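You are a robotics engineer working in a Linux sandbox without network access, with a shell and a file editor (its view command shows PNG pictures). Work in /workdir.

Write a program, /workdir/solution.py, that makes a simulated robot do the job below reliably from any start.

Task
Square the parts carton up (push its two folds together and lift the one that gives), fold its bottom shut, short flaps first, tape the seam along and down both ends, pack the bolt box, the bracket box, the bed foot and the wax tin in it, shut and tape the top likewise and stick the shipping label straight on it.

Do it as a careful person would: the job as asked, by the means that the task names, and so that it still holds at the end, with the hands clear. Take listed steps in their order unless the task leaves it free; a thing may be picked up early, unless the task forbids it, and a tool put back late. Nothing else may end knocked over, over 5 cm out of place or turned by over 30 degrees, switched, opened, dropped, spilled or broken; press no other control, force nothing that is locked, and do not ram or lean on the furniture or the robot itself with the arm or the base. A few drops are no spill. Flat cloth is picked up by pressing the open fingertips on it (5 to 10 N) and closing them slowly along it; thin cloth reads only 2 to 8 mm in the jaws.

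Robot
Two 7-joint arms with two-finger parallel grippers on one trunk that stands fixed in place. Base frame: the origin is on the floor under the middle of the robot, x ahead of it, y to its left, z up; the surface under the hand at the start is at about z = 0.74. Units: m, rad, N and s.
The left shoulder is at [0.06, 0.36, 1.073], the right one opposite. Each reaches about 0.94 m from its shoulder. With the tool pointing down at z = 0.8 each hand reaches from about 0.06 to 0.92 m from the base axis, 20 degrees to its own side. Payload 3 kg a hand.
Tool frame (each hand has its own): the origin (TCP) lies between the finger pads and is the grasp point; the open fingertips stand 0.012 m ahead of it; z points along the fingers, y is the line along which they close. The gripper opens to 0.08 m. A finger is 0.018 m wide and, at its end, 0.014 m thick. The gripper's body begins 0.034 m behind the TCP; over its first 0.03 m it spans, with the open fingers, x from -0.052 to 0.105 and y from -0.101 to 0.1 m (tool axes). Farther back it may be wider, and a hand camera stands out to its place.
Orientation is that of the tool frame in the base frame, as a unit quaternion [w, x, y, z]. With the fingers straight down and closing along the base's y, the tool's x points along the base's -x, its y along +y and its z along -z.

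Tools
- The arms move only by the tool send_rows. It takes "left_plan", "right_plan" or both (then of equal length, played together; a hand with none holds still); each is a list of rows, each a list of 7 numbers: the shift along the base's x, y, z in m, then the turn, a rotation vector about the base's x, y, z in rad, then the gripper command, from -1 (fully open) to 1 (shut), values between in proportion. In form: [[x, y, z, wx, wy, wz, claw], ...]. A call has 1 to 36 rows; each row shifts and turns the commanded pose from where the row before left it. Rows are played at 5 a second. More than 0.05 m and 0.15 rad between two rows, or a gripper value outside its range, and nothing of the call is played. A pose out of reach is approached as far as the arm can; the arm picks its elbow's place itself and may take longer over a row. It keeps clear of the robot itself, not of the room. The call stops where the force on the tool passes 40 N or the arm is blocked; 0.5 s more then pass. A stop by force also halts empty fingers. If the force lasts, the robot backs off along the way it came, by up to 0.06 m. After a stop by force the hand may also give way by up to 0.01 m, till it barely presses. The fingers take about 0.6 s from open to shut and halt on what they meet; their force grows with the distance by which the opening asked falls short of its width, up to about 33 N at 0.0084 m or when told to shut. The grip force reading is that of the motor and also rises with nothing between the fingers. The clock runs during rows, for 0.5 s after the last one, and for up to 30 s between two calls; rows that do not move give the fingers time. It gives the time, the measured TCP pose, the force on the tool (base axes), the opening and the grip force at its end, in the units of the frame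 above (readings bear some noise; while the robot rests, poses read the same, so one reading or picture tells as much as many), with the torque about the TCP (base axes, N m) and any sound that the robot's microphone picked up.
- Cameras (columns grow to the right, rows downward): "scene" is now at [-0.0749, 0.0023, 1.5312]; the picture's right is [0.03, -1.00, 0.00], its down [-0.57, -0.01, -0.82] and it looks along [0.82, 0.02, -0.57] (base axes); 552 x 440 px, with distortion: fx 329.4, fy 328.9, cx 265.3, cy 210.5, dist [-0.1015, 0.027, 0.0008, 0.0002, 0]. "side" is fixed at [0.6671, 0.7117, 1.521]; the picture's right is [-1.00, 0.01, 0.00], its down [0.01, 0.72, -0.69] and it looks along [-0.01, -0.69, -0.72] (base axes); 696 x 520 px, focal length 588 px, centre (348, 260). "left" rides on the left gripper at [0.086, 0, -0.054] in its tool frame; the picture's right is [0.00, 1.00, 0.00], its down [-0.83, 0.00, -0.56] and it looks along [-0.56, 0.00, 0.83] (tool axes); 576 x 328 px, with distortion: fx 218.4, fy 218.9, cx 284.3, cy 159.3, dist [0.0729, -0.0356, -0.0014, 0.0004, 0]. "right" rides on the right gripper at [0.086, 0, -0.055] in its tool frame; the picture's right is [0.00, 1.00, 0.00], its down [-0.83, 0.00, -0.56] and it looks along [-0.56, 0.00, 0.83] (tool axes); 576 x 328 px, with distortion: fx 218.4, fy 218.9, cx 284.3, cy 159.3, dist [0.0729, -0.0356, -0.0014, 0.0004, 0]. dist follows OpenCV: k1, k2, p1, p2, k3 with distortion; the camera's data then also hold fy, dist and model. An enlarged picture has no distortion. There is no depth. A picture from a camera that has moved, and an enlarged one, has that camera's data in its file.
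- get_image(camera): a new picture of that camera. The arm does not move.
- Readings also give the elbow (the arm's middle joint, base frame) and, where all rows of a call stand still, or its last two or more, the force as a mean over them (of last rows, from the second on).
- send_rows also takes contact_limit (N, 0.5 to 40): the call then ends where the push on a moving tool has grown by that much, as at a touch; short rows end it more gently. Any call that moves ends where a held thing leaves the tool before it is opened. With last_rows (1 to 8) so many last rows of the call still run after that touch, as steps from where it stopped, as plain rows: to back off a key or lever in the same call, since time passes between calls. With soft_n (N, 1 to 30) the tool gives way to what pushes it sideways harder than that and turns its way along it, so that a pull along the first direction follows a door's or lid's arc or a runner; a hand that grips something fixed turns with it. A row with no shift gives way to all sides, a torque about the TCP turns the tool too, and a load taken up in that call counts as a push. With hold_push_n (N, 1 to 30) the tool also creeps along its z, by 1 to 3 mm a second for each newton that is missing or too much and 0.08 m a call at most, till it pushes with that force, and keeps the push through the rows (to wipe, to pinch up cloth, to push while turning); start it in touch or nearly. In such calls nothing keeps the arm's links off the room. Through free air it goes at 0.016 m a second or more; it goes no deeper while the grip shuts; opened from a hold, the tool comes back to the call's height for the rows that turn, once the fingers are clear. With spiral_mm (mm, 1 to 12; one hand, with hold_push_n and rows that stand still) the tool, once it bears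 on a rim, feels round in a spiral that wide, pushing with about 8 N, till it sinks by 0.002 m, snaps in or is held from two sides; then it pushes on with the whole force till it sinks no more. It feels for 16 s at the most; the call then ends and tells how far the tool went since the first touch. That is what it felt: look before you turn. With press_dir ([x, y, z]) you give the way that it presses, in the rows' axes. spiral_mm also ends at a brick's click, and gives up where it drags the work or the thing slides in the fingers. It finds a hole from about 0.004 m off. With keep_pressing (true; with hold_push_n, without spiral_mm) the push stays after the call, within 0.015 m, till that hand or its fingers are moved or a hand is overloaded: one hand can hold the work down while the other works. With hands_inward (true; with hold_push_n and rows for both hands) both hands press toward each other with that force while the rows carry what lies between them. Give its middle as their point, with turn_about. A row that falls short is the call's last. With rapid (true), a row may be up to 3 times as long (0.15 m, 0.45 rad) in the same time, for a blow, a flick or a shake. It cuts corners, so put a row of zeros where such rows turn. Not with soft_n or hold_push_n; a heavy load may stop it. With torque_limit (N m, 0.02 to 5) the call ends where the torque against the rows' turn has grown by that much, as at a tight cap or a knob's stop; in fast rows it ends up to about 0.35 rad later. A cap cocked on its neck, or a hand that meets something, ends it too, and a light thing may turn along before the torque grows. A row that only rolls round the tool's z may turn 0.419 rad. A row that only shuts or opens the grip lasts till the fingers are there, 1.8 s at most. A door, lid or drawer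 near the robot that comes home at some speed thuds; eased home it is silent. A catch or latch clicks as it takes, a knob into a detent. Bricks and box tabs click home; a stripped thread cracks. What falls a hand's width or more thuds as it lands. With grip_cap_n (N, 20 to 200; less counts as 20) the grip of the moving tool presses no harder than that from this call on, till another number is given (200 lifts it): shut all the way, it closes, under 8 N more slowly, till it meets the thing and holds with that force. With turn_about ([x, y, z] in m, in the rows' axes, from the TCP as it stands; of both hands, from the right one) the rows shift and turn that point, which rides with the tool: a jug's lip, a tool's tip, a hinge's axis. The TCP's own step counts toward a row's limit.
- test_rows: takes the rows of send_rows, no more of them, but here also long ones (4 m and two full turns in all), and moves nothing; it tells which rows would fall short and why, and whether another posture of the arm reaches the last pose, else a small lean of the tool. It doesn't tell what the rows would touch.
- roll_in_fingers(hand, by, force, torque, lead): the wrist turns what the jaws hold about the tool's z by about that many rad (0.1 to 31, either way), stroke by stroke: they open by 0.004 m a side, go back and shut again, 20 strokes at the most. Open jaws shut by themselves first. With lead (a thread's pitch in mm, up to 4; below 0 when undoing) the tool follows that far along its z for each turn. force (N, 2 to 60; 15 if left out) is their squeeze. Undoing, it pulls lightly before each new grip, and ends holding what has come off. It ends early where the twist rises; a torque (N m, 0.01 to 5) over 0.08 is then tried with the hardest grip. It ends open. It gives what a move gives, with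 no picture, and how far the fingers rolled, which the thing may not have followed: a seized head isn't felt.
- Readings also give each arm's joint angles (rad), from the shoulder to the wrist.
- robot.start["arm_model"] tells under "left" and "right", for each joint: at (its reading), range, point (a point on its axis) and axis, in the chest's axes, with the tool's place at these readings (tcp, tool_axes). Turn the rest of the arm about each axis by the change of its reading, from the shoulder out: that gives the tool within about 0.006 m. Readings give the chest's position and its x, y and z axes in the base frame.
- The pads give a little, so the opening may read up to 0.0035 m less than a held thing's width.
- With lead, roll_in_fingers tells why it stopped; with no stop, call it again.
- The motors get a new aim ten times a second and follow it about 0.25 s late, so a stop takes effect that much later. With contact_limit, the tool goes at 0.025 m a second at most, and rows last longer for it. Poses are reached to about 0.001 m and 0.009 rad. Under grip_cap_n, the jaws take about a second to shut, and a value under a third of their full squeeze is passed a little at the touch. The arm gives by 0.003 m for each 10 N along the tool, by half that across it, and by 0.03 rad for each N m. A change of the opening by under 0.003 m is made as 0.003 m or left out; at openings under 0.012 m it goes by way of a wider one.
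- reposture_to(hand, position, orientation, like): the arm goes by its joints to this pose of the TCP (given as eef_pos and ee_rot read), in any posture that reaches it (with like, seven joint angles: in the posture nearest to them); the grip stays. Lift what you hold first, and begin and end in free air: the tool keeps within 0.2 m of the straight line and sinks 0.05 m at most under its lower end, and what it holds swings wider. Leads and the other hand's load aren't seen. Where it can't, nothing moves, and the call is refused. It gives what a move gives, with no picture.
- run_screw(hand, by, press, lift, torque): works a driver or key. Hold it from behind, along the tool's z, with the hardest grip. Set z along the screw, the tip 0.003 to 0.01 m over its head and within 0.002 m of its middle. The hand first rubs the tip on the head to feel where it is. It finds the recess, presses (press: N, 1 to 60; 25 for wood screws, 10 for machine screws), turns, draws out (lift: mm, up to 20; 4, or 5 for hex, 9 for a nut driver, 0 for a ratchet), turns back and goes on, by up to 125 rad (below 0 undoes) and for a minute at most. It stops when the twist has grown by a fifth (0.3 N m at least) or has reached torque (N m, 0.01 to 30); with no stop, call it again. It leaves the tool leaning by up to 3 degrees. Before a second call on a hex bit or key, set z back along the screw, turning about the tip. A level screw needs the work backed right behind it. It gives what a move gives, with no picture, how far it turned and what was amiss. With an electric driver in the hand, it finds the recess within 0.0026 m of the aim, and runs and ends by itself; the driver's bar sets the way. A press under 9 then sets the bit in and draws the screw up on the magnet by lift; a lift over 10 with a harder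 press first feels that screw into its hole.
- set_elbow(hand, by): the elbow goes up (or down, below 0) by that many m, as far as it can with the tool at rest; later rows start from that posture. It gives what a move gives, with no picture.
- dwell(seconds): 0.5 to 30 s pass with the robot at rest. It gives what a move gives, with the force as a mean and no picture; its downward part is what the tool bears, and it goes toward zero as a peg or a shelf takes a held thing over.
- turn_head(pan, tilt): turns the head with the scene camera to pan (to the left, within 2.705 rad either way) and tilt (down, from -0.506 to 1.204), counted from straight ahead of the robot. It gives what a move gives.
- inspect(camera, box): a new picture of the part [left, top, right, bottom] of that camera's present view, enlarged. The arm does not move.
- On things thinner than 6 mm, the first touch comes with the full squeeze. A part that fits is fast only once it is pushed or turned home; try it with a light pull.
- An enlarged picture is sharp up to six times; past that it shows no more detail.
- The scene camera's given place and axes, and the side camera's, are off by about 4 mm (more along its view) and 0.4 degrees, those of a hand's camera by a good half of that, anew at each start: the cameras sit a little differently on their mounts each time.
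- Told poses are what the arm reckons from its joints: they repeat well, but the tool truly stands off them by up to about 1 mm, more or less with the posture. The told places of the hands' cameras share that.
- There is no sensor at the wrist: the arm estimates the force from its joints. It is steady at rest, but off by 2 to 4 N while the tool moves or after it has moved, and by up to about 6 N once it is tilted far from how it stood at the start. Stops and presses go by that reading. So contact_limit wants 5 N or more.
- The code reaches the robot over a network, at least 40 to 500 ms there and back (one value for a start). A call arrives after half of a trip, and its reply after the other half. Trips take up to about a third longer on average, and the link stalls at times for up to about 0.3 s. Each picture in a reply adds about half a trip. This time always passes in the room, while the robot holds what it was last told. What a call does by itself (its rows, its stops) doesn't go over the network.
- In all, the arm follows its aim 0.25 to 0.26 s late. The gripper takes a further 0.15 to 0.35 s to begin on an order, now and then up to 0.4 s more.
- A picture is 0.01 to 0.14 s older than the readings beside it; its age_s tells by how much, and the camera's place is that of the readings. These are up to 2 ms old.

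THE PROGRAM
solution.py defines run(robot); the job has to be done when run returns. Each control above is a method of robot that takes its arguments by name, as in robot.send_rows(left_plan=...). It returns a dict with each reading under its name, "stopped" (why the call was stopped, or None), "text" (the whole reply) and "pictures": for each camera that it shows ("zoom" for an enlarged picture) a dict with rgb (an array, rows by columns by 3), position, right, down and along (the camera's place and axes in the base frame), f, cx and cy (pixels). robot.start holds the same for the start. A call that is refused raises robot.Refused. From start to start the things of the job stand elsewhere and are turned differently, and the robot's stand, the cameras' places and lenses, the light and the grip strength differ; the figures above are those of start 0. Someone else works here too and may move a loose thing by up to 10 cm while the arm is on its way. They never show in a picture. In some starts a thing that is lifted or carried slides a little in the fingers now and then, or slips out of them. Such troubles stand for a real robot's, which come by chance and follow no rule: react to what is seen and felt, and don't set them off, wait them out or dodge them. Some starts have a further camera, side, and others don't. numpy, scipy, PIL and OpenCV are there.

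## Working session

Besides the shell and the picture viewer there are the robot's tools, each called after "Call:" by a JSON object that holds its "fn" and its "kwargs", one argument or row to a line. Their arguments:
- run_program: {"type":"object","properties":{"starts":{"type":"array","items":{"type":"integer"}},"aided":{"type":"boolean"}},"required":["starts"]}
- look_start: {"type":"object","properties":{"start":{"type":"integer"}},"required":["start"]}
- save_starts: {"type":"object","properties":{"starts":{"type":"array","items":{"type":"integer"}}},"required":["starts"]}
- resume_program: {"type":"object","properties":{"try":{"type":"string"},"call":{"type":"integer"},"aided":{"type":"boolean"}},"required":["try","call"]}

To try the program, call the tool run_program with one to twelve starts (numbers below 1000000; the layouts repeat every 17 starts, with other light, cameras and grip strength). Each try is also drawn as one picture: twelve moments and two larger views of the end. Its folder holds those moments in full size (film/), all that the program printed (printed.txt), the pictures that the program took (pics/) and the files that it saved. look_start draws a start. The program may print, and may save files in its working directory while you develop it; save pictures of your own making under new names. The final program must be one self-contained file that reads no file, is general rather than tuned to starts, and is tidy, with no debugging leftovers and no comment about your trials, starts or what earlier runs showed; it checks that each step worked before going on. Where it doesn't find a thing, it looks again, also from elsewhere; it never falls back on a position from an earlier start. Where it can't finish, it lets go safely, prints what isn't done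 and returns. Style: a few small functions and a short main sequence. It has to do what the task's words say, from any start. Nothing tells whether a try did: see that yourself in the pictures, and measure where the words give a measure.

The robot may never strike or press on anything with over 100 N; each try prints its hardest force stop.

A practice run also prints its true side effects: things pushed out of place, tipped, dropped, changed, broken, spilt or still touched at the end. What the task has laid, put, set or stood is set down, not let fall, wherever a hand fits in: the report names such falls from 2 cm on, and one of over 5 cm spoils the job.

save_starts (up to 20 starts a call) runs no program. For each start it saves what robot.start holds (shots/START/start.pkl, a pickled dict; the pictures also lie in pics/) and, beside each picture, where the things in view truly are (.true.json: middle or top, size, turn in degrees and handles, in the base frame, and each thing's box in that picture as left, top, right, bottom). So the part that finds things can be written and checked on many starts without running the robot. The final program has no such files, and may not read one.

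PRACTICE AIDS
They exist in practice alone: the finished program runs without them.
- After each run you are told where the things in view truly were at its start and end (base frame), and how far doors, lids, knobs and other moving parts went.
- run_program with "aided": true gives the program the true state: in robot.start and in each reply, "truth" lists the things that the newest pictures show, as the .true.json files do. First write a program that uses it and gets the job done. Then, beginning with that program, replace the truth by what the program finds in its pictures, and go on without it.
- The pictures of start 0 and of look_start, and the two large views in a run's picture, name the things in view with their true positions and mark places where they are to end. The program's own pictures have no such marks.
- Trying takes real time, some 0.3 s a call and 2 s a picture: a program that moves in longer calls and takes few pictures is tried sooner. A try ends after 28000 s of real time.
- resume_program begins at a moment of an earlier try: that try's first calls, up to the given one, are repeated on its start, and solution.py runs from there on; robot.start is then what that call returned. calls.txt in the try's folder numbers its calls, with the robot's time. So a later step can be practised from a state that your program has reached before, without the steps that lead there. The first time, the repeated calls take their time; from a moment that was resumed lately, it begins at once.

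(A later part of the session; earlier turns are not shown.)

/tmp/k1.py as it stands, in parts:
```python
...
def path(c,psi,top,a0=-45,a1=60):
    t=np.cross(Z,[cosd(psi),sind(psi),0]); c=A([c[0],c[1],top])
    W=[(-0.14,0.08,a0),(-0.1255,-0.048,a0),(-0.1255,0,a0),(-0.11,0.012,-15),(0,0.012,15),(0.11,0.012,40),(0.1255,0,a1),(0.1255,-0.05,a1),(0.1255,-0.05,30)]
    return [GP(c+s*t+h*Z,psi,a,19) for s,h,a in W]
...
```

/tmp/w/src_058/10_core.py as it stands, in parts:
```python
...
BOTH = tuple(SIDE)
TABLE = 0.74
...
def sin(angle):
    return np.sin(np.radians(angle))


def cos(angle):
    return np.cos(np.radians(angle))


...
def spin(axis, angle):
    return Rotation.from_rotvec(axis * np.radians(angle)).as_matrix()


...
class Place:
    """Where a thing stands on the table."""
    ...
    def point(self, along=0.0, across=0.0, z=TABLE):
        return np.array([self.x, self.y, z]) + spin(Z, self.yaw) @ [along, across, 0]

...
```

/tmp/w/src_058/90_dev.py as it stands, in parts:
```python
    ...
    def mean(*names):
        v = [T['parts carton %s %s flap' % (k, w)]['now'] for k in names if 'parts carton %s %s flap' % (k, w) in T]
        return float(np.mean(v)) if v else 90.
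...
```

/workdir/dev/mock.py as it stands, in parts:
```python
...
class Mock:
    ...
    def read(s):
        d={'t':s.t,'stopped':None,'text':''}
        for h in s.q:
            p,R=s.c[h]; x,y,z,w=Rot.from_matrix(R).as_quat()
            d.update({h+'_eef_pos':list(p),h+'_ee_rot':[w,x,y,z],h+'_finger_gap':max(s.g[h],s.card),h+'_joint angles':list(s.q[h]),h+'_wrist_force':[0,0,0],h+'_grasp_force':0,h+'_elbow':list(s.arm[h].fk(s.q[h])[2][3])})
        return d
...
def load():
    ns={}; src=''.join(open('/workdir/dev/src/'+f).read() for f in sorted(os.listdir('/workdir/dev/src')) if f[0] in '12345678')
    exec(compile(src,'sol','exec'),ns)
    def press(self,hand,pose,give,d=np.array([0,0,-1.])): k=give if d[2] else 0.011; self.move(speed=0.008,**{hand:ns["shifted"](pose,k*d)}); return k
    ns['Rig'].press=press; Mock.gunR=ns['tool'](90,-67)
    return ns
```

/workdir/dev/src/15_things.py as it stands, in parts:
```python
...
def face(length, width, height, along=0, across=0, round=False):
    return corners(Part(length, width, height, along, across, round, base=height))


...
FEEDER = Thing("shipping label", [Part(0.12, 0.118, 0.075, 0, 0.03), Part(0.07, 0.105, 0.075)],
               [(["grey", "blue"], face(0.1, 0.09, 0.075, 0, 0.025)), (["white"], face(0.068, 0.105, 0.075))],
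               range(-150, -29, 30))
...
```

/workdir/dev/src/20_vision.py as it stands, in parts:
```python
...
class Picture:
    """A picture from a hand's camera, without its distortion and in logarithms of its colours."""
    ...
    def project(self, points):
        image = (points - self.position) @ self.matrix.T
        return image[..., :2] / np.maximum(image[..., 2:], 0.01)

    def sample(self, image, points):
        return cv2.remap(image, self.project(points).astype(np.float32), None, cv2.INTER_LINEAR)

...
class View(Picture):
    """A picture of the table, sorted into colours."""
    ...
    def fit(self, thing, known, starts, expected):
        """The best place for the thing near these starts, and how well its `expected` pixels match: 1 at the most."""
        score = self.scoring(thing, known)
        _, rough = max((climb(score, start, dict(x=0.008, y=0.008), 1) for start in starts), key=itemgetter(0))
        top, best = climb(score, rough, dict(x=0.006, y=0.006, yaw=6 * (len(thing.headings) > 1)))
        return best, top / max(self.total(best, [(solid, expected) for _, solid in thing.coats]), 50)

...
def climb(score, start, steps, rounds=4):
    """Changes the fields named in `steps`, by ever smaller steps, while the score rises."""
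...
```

```bash
cd /tmp/w; cat > lab3.py <<'E'
import sys,glob,pickle,numpy as np,cv2,time
exec(''.join(open(f).read() for f in sorted(glob.glob('/workdir/dev/src/[1-8]*.py'))))
T,H=pickle.load(open('/tmp/w/lab.pkl','rb'))
def label_edges(margin):
    u, v = 0.034 + margin, 0.0525 + margin
    return np.array([np.linspace((*a, 0.075), (*b, 0.075), 12) for a, b in
                     (((-0.03, -v), (0.03, -v)), ((-u, -0.048), (-u, 0.04)), ((u, -0.048), (u, 0.04)))])
def see(P,start):
    picture=Picture(P); white=np.min(picture.channels,axis=0)
    def contrasts(place):
        inner,outer=(np.array([picture.sample(white,place.point()+label_edges(s*m)@spin(Z,place.yaw).T) for m in (0.0007,0.002)]) for s in (-1,1))
        return np.clip(inner-outer,-0.3,0.6).mean(axis=(0,2))/0.6
    def score(place): return contrasts(place).mean()
    starts=[Place(*start.point(a,b)[:2],start.yaw) for a,b in product(np.arange(-0.015,0.016,0.003),repeat=2)]
    m,p=max((climb(score,s,dict(x=0.002,y=0.002,yaw=2),4) for s in sorted(starts,key=score)[-4:]),key=itemgetter(0))
    return m,p,contrasts(p)
rng=np.random.default_rng(0)
for f,P,x,h in T:
    t=Place(*x['centre'][:2],x['yaw']); o=[]
    for k in range(5):
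        m,p,c=see(P,Place(t.x+rng.uniform(-.01,.01),t.y+rng.uniform(-.01,.01),t.yaw+rng.uniform(-6,6)))
        o.append([*((p.point()-t.point())@spin(Z,t.yaw)*1e3)[:2],p.yaw-t.yaw,*c])
    o=np.array(o); bad=max(see(P,Place(t.x+r*cos(a),t.y+r*sin(a),t.yaw))[2].min() for a in range(0,360,90) for r in (0.035,0.06))
    print(f[14:25],np.median(o,0).round(2),'spread',np.ptp(o,axis=0)[:3].round(1),'bad %.2f'%bad)
E
python3 lab3.py
```

```text
047_start14 [-2.98 -3.86 -0.22  0.88  0.89  0.67] spread [0.2 0.3 0.2] bad 0.34
047_start7/ [-3.63 -3.56 -0.    0.78  0.88  0.6 ] spread [0.2 0.2 0.3] bad 0.32
049_start17 [-2.32 -3.21 -0.64  0.82  0.94  0.65] spread [0.2 0.1 0.3] bad 0.35
049_start20 [-3.31 -3.67 -0.8   0.87  0.97  0.61] spread [0.2 0.2 0.2] bad 0.30
052_start19 [-0.5  -1.9  -0.12  0.85  0.92  0.49] spread [0.2 0.3 0.2] bad 0.31
052_start21 [ 1.55  0.93 -0.07  0.92  0.94  0.15] spread [0.2 0.2 0.2] bad 0.23
052_start25 [-1.16 -3.76  0.29  0.83  0.94  0.55] spread [0.1 0.3 0.3] bad 0.27
052_start26 [-4.59 -4.35  0.3   0.83  0.97  0.76] spread [0.1 0.3 0.2] bad 0.38
052_start28 [-7.43 -2.36 -0.04  0.92  0.93  0.65] spread [0.3 0.2 0.4] bad 0.37
052_start29 [ 0.48 -0.82 -0.25  0.88  0.9  -0.01] spread [0.2 0.1 0.1] bad 0.17
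052_start31 [-4.71 -6.57 -0.56  0.84  0.95  0.67] spread [0.2 0.2 0.3] bad 0.30
052_start33 [-1.58  0.65 -0.49  0.92  0.95  0.04] spread [0.2 0.2 0.2] bad 0.19
058_start23 [-0.1  -2.39 -0.01  0.86  0.97  0.53] spread [0.2 0.2 0.3] bad 0.37
058_start32 [-1.8  -2.24 -0.2   0.84  0.92  0.07] spread [0.1 0.1 0.2] bad 0.05
058_start34 [-6.76 -5.2  -0.05  0.84  0.89  0.56] spread [0.2 0.2 0.2] bad 0.30
058_start35 [-2.97 -3.14 -0.52  0.84  0.95  0.68] spread [0.1 0.2 0.3] bad 0.39
058_start36 [-1.02 -1.19 -0.02  0.89  0.91  0.63] spread [0.2 0.1 0.2] bad 0.38
058_start39 [0.68 1.27 0.   0.88 0.97 0.15] spread [0.1 0.2 0.1] bad 0.10
058_start39 [0.4  1.61 0.04 0.88 0.97 0.15] spread [0.1 0.1 0.4] bad 0.14
058_start39 [ 0.54  1.68 -0.03  0.9   0.97  0.15] spread [0.1 0.2 0.2] bad 0.19
058_start39 [ 0.31  1.14 -0.04  0.91  0.94  0.16] spread [0.2 0.1 0.1] bad 0.14
058_start40 [-1.89 -4.35 -0.15  0.83  0.91  0.33] spread [0.2 0.2 0.4] bad 0.22
```

```bash
cd /tmp/w; cat > lab4.py <<'E'
exec(open('lab3.py').read().split('rng=')[0])
ims=[]
for f,P,x,h in T:
    if f[14:25] not in('058_start34','052_start28','058_start32','052_start29'): continue
    pic=Picture(P); im=np.uint8(np.clip(np.exp(np.dstack(pic.channels[::-1]))-8,0,255)).copy(); t=Place(*x['centre'][:2],x['yaw'])
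    m,p,c=see(P,t); print(f[14:25],x['centre'],x['size'],x.get('tilt'))
    for pl,col,z in (t,(0,255,0),x['centre'][2]-TABLE),(p,(0,0,255),0.075):
        q=pic.project(pl.point()+face(0.07,0.105,z)[[0,2,6,4]]@spin(Z,pl.yaw).T); cv2.polylines(im,[np.int32(q*16)],True,col,1,cv2.LINE_AA,4)
    ims.append(im)
cv2.imwrite('/tmp/m.png',np.vstack([np.hstack(ims[:2]),np.hstack(ims[2:4])]))
E
python3 lab4.py
```

```text
052_start28 [0.886, 0.173, 0.815] [0.07, 0.105, 0.0] 0
052_start29 [0.856, 0.28, 0.815] [0.07, 0.105, 0.0] 0
058_start32 [0.879, 0.248, 0.815] [0.07, 0.105, 0.0] 0
058_start34 [0.8, 0.323, 0.815] [0.07, 0.105, 0.0] 0
```

View /tmp/m.png

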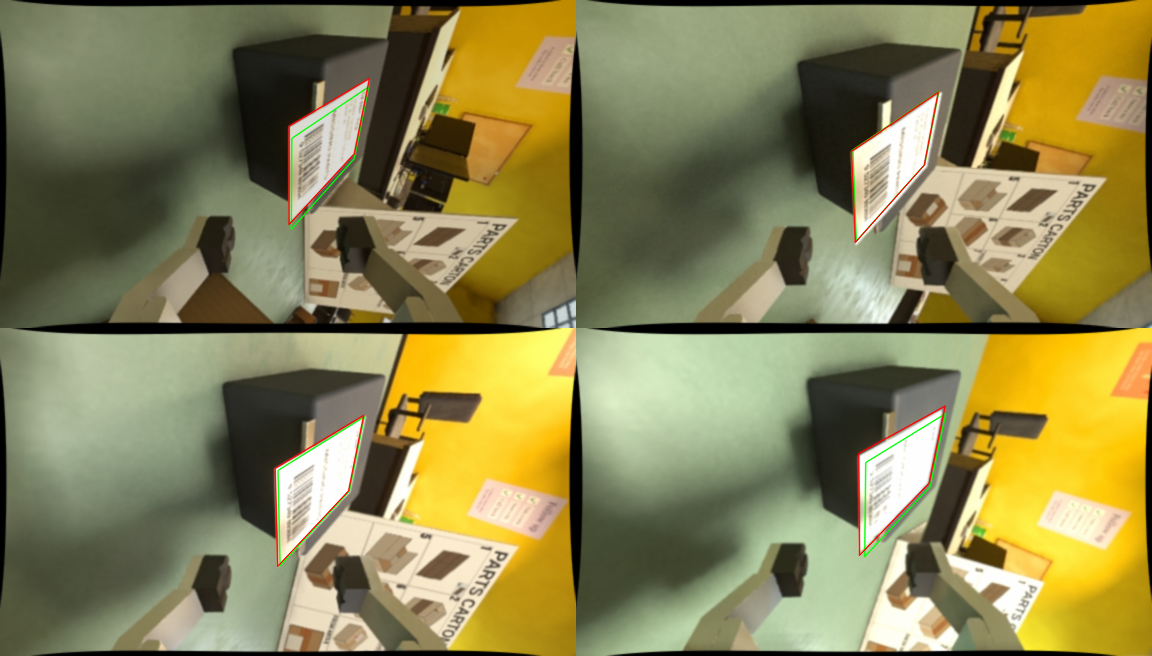

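```bash
cd /tmp/w; cat > lab5.py <<'E'
exec(open('lab3.py').read().split('rng=')[0])
import os
R=[]
for f,P,x,h in T:
    d=os.path.dirname(f); g=sorted(glob.glob(d+'/L*_label.pkl'))[0]; Q=pickle.load(open(g,'rb'))[0]; t=Place(*x['centre'][:2],x['yaw'])
    if R and R[-1][0]==d: continue
    e=lambda p:[*((p.point()-t.point())@spin(Z,t.yaw)*1e3)[:2],p.yaw-t.yaw]
    o=[]
    for c in BOTH:
        v=View(Q[c]); o+=e(v.fit(FEEDER,v.known,[t],v.whole)[0])
    m,p,c=see(P,t); o+=e(p); R.append((d,o))
    bad=max(see(P,Place(t.x+r*cos(a),t.y+r*sin(a),t.yaw))[2][:2].min() for a in range(0,360,60) for r in (0.035,0.06))
    print(f[14:25],np.round(o,1),'good %.2f bad %.2f'%(c[:2].min(),bad))
A=np.array([o for _,o in R]); print(A.mean(0).round(1),A.std(0).round(1))
for n,B in ('l+c',(A[:,:3]+A[:,6:])/2),('r+c',(A[:,3:6]+A[:,6:])/2),('l+r',(A[:,3:6]+A[:,:3])/2): print(n,B.mean(0).round(1),B.std(0).round(1))
E
python3 lab5.py
```

```text
047_start14 [  0.7  -0.8   0.  -16.    5.7   3.   -3.   -3.8   0. ] good 0.87 bad 0.45
047_start7/ [ 2.5 -7.9 -0.8 -3.  -0.1  3.  -3.5 -3.5  0.2] good 0.78 bad 0.63
049_start17 [ 2.4  3.   0.  -5.   0.7  0.8 -2.3 -3.2 -0.8] good 0.82 bad 0.36
049_start20 [ 4.3 -1.5  0.   0.7  5.  -0.8 -3.3 -3.5 -0.8] good 0.86 bad 0.66
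052_start19 [ 0.7 -0.8  0.8 -0.7  0.   0.  -0.5 -2.   0. ] good 0.85 bad 0.65
052_start21 [ 1.  -0.4 -0.8  9.4 -1.9 -1.5  1.5  0.9  0. ] good 0.92 bad 0.60
052_start25 [ 8.5 -2.2  0.  -2.7  7.5 -1.5 -1.2 -3.7  0.2] good 0.83 bad 0.45
052_start26 [ 1.5  1.5  1.5  0.   0.   2.2 -4.7 -4.2  0.2] good 0.83 bad 0.61
052_start28 [-0.7 -8.8 -1.5 -9.4  7.2  1.5 -7.3 -2.4 -0.2] good 0.91 bad 0.61
052_start29 [-3.   3.  -0.8  0.   2.   0.   0.3 -1.   0. ] good 0.88 bad 0.50
052_start31 [ 2.2 -2.3  0.8  8.  -0.   0.  -4.7 -6.5 -0.5] good 0.84 bad 0.65
052_start33 [ 1.9 -1.4 -3.   8.7  1.5  0.  -1.6  0.7 -0.5] good 0.92 bad 0.53
058_start23 [ 3.   2.3  0.   4.2 -0.   0.8 -0.  -2.3  0. ] good 0.86 bad 0.67
058_start32 [ 1.1  1.3  0.  -0.1  2.4  0.  -1.8 -2.1 -0.2] good 0.84 bad 0.54
058_start34 [ 1.9 -4.4  0.  -1.1  4.2  0.8 -6.7 -5.3  0. ] good 0.84 bad 0.67
058_start35 [-0.3 -2.2  0.   3.6 -5.5  0.  -3.  -3.2 -0.5] good 0.84 bad 0.59
058_start36 [ 0.8 -0.   0.   1.5  2.2  0.  -1.  -1.2  0. ] good 0.89 bad 0.60
058_start39 [ 0.7 -4.5  0.8 -5.7  1.5  0.   0.7  1.2  0. ] good 0.88 bad 0.63
058_start40 [ 2.2 -0.   0.   3.  -7.3  0.  -2.  -4.2 -0.2] good 0.83 bad 0.62
[ 1.7 -1.4 -0.2 -0.2  1.3  0.4 -2.3 -2.6 -0.2] [2.2 3.2 0.9 6.  3.7 1.2 2.3 2.  0.3]
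l+c [-0.3 -2.  -0.2] [1.6 1.9 0.5]
r+c [-1.3 -0.6  0.1] [3.5 2.1 0.7]
l+r [ 0.7 -0.   0.1] [3.3 2.1 0.8]
```

```bash
cd /workdir/runs; grep -H 'STOP' 0{47,49,52,58}*/log.txt | sed 's/  */ /g; s/\/log.txt:! STOP//; s/the commanded pose.*//; s/(the readings.*//' | cut -c1-150; for r in 047 049 052 058; do echo $r starts $(ls -d ${r}_* | wc -l) grasps $(cat ${r}_*/log.txt | grep -c ' grasp ') gather-fetches $(for d in ${r}_*; do sed -n '1,/L[0-9]* square/p' $d/log.txt; done | grep -c ' grasp '); done
```

```text
047_start1 carry 702 call 228 stopped in row 12 (left hand): the force on the tool passed its limit at 40 N 
047_start10 bend_flaps 416 call 180 a hand fell short of its aim
047_start10 back_off 244 call 184 a hand fell short of its aim
047_start10 bend_flaps 416 call 189 a hand fell short of its aim
047_start10 back_off 244 call 193 a hand fell short of its aim
047_start10 bend_flaps 416 call 198 a hand fell short of its aim
047_start10 back_off 244 call 202 a hand fell short of its aim
047_start10 carry 701 call 241 stopped in row 7 (right hand): the held thing left the tool; 
047_start10 carry 702 call 273 stopped in row 12 (left hand): the force on the tool passed its limit at 42 N 
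047_start14 home 234 call 264 a hand fell short of its aim
047_start14 back_off 244 call 268 a hand fell short of its aim
047_start7 bend_flaps 416 call 224 a hand fell short of its aim
047_start7 back_off 244 call 228 a hand fell short of its aim
047_start7 home 234 call 315 a hand fell short of its aim
047_start7 back_off 244 call 319 a hand fell short of its aim
049_start17 lay_tape 817 call 476 stopped in row 11 (right hand): the force on the tool passed its limit at 40 N 
052_start22 lift_gun 817 call 64 stopped in row 5 (right hand): the held thing left the tool; 
052_start30 lift_gun 817 call 84 stopped in row 1 (right hand): the held thing left the tool; 
052_start30 lay_tape 860 call 112 stopped in row 4 (right hand): the held thing left the tool; 
052_start31 carry 1033 call 208 stopped in row 11 (left hand): the held thing left the tool; 
052_start32 tape 1266 call 68 stopped in row 5 (right hand): the held thing left the tool; 
058_start22 shift_by_flap 693 call 185 stopped in row 2 (left hand): the force on the tool passed its limit at 46 N 
058_start22 shift_by_flap 693 call 214 stopped in row 3 (left hand): the force on the tool passed its limit at 52 N 
058_start22 shift_by_flap 693 call 233 stopped in row 3 (left hand): the force on the tool passed its limit at 43 N 
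058_start22 shift_by_flap 693 call 242 stopped in row 3 (left hand): the force on the tool passed its limit at 54 N 
058_start22 shift_by_flap 693 call 251 stopped in row 2 (left hand): the force on the tool passed its limit at 54 N 
058_start22 shift_by_flap 692 call 259 stopped in row 12 (left hand): the force on the tool passed its limit at 40 N 
058_start22 shift_by_flap 693 call 268 stopped in row 2 (left hand): the force on the tool passed its limit at 45 N 
058_start22 shift_by_flap 692 call 276 stopped in row 12 (left hand): the force on the tool passed its limit at 40 N 
058_start22 shift_by_flap 692 call 284 stopped in row 12 (left hand): the force on the tool passed its limit at 40 N 
058_start23 square_up 658 call 28 a hand fell short of its aim
058_start30 break_open 625 call 27 stopped in row 7 (left hand): the force on the tool passed its limit at 40 N 
058_start30 lay_tape 909 call 99 stopped in row 7 (right hand): the held thing left the tool; 
058_start31 carry 1086 call 219 stopped in row 6 (right hand): the held thing left the tool; 
058_start31 lift_gun 864 call 268 stopped in row 17 (right hand): the held thing left the tool; 
058_start34 rub_down 1205 call 382 stopped in row 3 (left hand): the held thing left the tool; 
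058_start35 lift_gun 864 call 227 stopped in row 8 (right hand): the held thing left the tool; 
058_start36 carry 1086 call 169 stopped in row 1 (left hand): the held thing left the tool; 
058_start36 carry 1086 call 182 stopped in row 7 (left hand): the held thing left the tool; 
058_start36 carry 1086 call 196 stopped in row 12 (left hand): the held thing left the tool; 
058_start36 put_gun_back 933 call 320 stopped in row 11 (right hand): the force on the tool passed its limit at 45 N 
058_start36 nudge 1114 call 347 stopped in row 7 (right hand): the force on the tool passed its limit at 40 N 
058_start36 nudge 1114 call 356 stopped in row 7 (right hand): the force on the tool passed its limit at 40 N 
058_start36 nudge 1114 call 365 stopped in row 7 (right hand): the force on the tool passed its limit at 40 N 
058_start36 nudge 1114 call 374 stopped in row 7 (right hand): the force on the tool passed its limit at 40 N 
058_start38 carry 1086 call 32 stopped in row 1 (left hand): the held thing left the tool; 
058_start38 lay_tape 914 call 314 stopped in row 19 (left hand): the held thing left the tool; 
058_start38 lay_tape 905 call 360 a hand fell short of its aim
058_start38 lift_gun 864 call 390 stopped in row 23 (right hand): the held thing left the tool; 
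058_start38 lay_tape 905 call 436 a hand fell short of its aim
058_start38 lay_tape 905 call 470 a hand fell short of its aim
058_start38 lay_tape 905 call 504 a hand fell short of its aim
058_start38 lay_tape 905 call 538 a hand fell short of its aim
058_start38 put_gun_back 933 call 543 stopped in row 24 (right hand): the held thing left the tool; 
058_start38 lay_tape 905 call 581 a hand fell short of its aim
058_start38 lay_tape 905 call 629 a hand fell short of its aim
058_start38 put_gun_back 933 call 634 a hand fell short of its aim
058_start39 lay_tape 906 call 71 stopped in row 1 (right hand): the held thing left the tool; 
058_start39 hang_and_lay 1164 call 93 stopped in row 9 (right hand): the held thing left the tool; 
058_start39 carry 1085 call 218 stopped in row 2 (left hand): the held thing left the tool; 
047 starts 4 grasps 21 gather-fetches 4
049 starts 2 grasps 11 gather-fetches 3
052 starts 12 grasps 48 gather-fetches 12
058 starts 12 grasps 54 gather-fetches 10
```

```bash
cd /workdir/runs; grep -B14 -A8 'STOP square_up' 058_start23/log.txt | sed 's/  */ /g' | cut -c1-150; grep -B6 -A12 'STOP break_open' 058_start30/log.txt | sed 's/  */ /g' | cut -c1-150
```

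```text
 9.9 #7 L02 lay_out* x0.724 y0.136 ya87 op2
. 13.3 #8 slide_flat/bo l F-2,2,9 e0,-0,5 g0.0 r F-3,-1,14 e0,0,8 g0.0
. 15.4 #9 slide_flat/bo l F2,2,9 e2,1,6 g0.0 r F5,3,15 e3,1,8 g0.0
 19.8 #13 L03 lay_out x0.615 y0.111 ya90 op0
 saw op0 e0,-2,0.0
 saw op0 e0,-2,0.0
 saw op0 e0,-2,0.0
. 31.7 #15 break_open/bo l F-2,7,-2 e-0,3,0 g0.0 r F1,-6,1 e0,-4,0 g0.0
 38.2 #19 L04 square x0.615 y0.111 ya90 op0
 saw op2 e4,-2,0.0
. 47.0 #22 square_up l F-1,8,1 e0,3,0 g50.0 r F1,-7,2 e1,-6,0 g80.1
. 50.0 #23 square_up l F2,6,0 e1,2,1 g50.0 r F1,-4,2 e1,-3,1 g80.1
. 51.0 #24 square_up r F-2,-5,11 e1,-1,6 g79.4
. 56.0 #26 square_up r F1,-7,21 e3,-2,15 g79.4
! STOP square_up 658 call 28 a hand fell short of its aim
!. 59.5 #28 square_up r F1,-6,21 e0,0,0 g79.4 right hand out of reach, approached as far as the arm can: row 1 (row 1: the arm is stretched; short
! SNAG Snag a hand fell short of its aim
. 61.4 #29 back_off/gr l F1,-1,-1 e-0,1,0 g70.0
. 65.2 #31 back_off/gr r F2,-6,21 e0,0,-0 g79.8
. 67.3 #32 back_off r F2,1,2 e-6,-4,-16 g80.1
. 71.7 #33 home/tr r F3,1,1 e-4,-2,-16 g80.1
 71.7 #35 L05 square x0.613 y0.200 ya90 op92
 saw op92 e0,-1,0.4
. 44.9 #21 carry/gr l F0,-2,2 e0,0,-0 g67.8
. 46.2 #22 carry l F1,0,1 e-0,1,-4 g67.8
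. 50.5 #23 home/tr l F1,0,-1 e-1,1,-3 g80.0
 50.5 #25 L05 gather | bolt box 0.822,0.502,0.756 y68 t0
 saw x0.615 y0.008 ya90 op0
 saw x0.615 y0.008 ya90 op0
! STOP break_open 625 call 27 stopped in row 7 (left hand): the force on the tool passed its limit at 40 N (the readings are from after the stop); the
! SNAG Snag stopped in row 7 (left hand): the force on the tool passed its limit at 40 N (the readings are from after the stop); the commanded pose is
. 62.4 #29 back_off/gr l F-1,-1,-1 e0,0,0 g19.8
. 66.4 #31 back_off/gr r F1,1,0 e0,-0,0 g19.8
 71.9 #35 L06 square 
 saw x0.615 y0.011 ya90 op0
. 83.7 #37 break_open/bo l F-1,9,0 e-0,3,-0 g0.0 r F1,-7,1 e1,-5,-0 g0.0
 90.7 #41 L07 square 
 saw x0.618 y0.013 ya91 op0
.101.2 #44 square_up l F-2,10,3 e-1,4,-1 g50.6 r F0,-12,3 e2,-4,1 g80.0
.104.5 #45 square_up l F-1,4,4 e-0,3,1 g49.9 r F1,-6,2 e2,-2,0 g80.0
.105.8 #46 square_up r F0,-6,13 e2,-1,7 g79.4
.111.0 #48 square_up r F-1,-8,27 e4,-0,16 g79.4
```

```bash
cd /workdir/runs; sed -n 625p 058_start30/solution.py; sed -n 26,29p 058_start30/calls.txt | cut -c1-700
```

```text
    rig.both(lambda side: [finger(side, *step) for step in
26 56.5 s send_rows
27 58.6 s send_rows
28 60.3 s send_rows
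29 62.4 s send_rows
```

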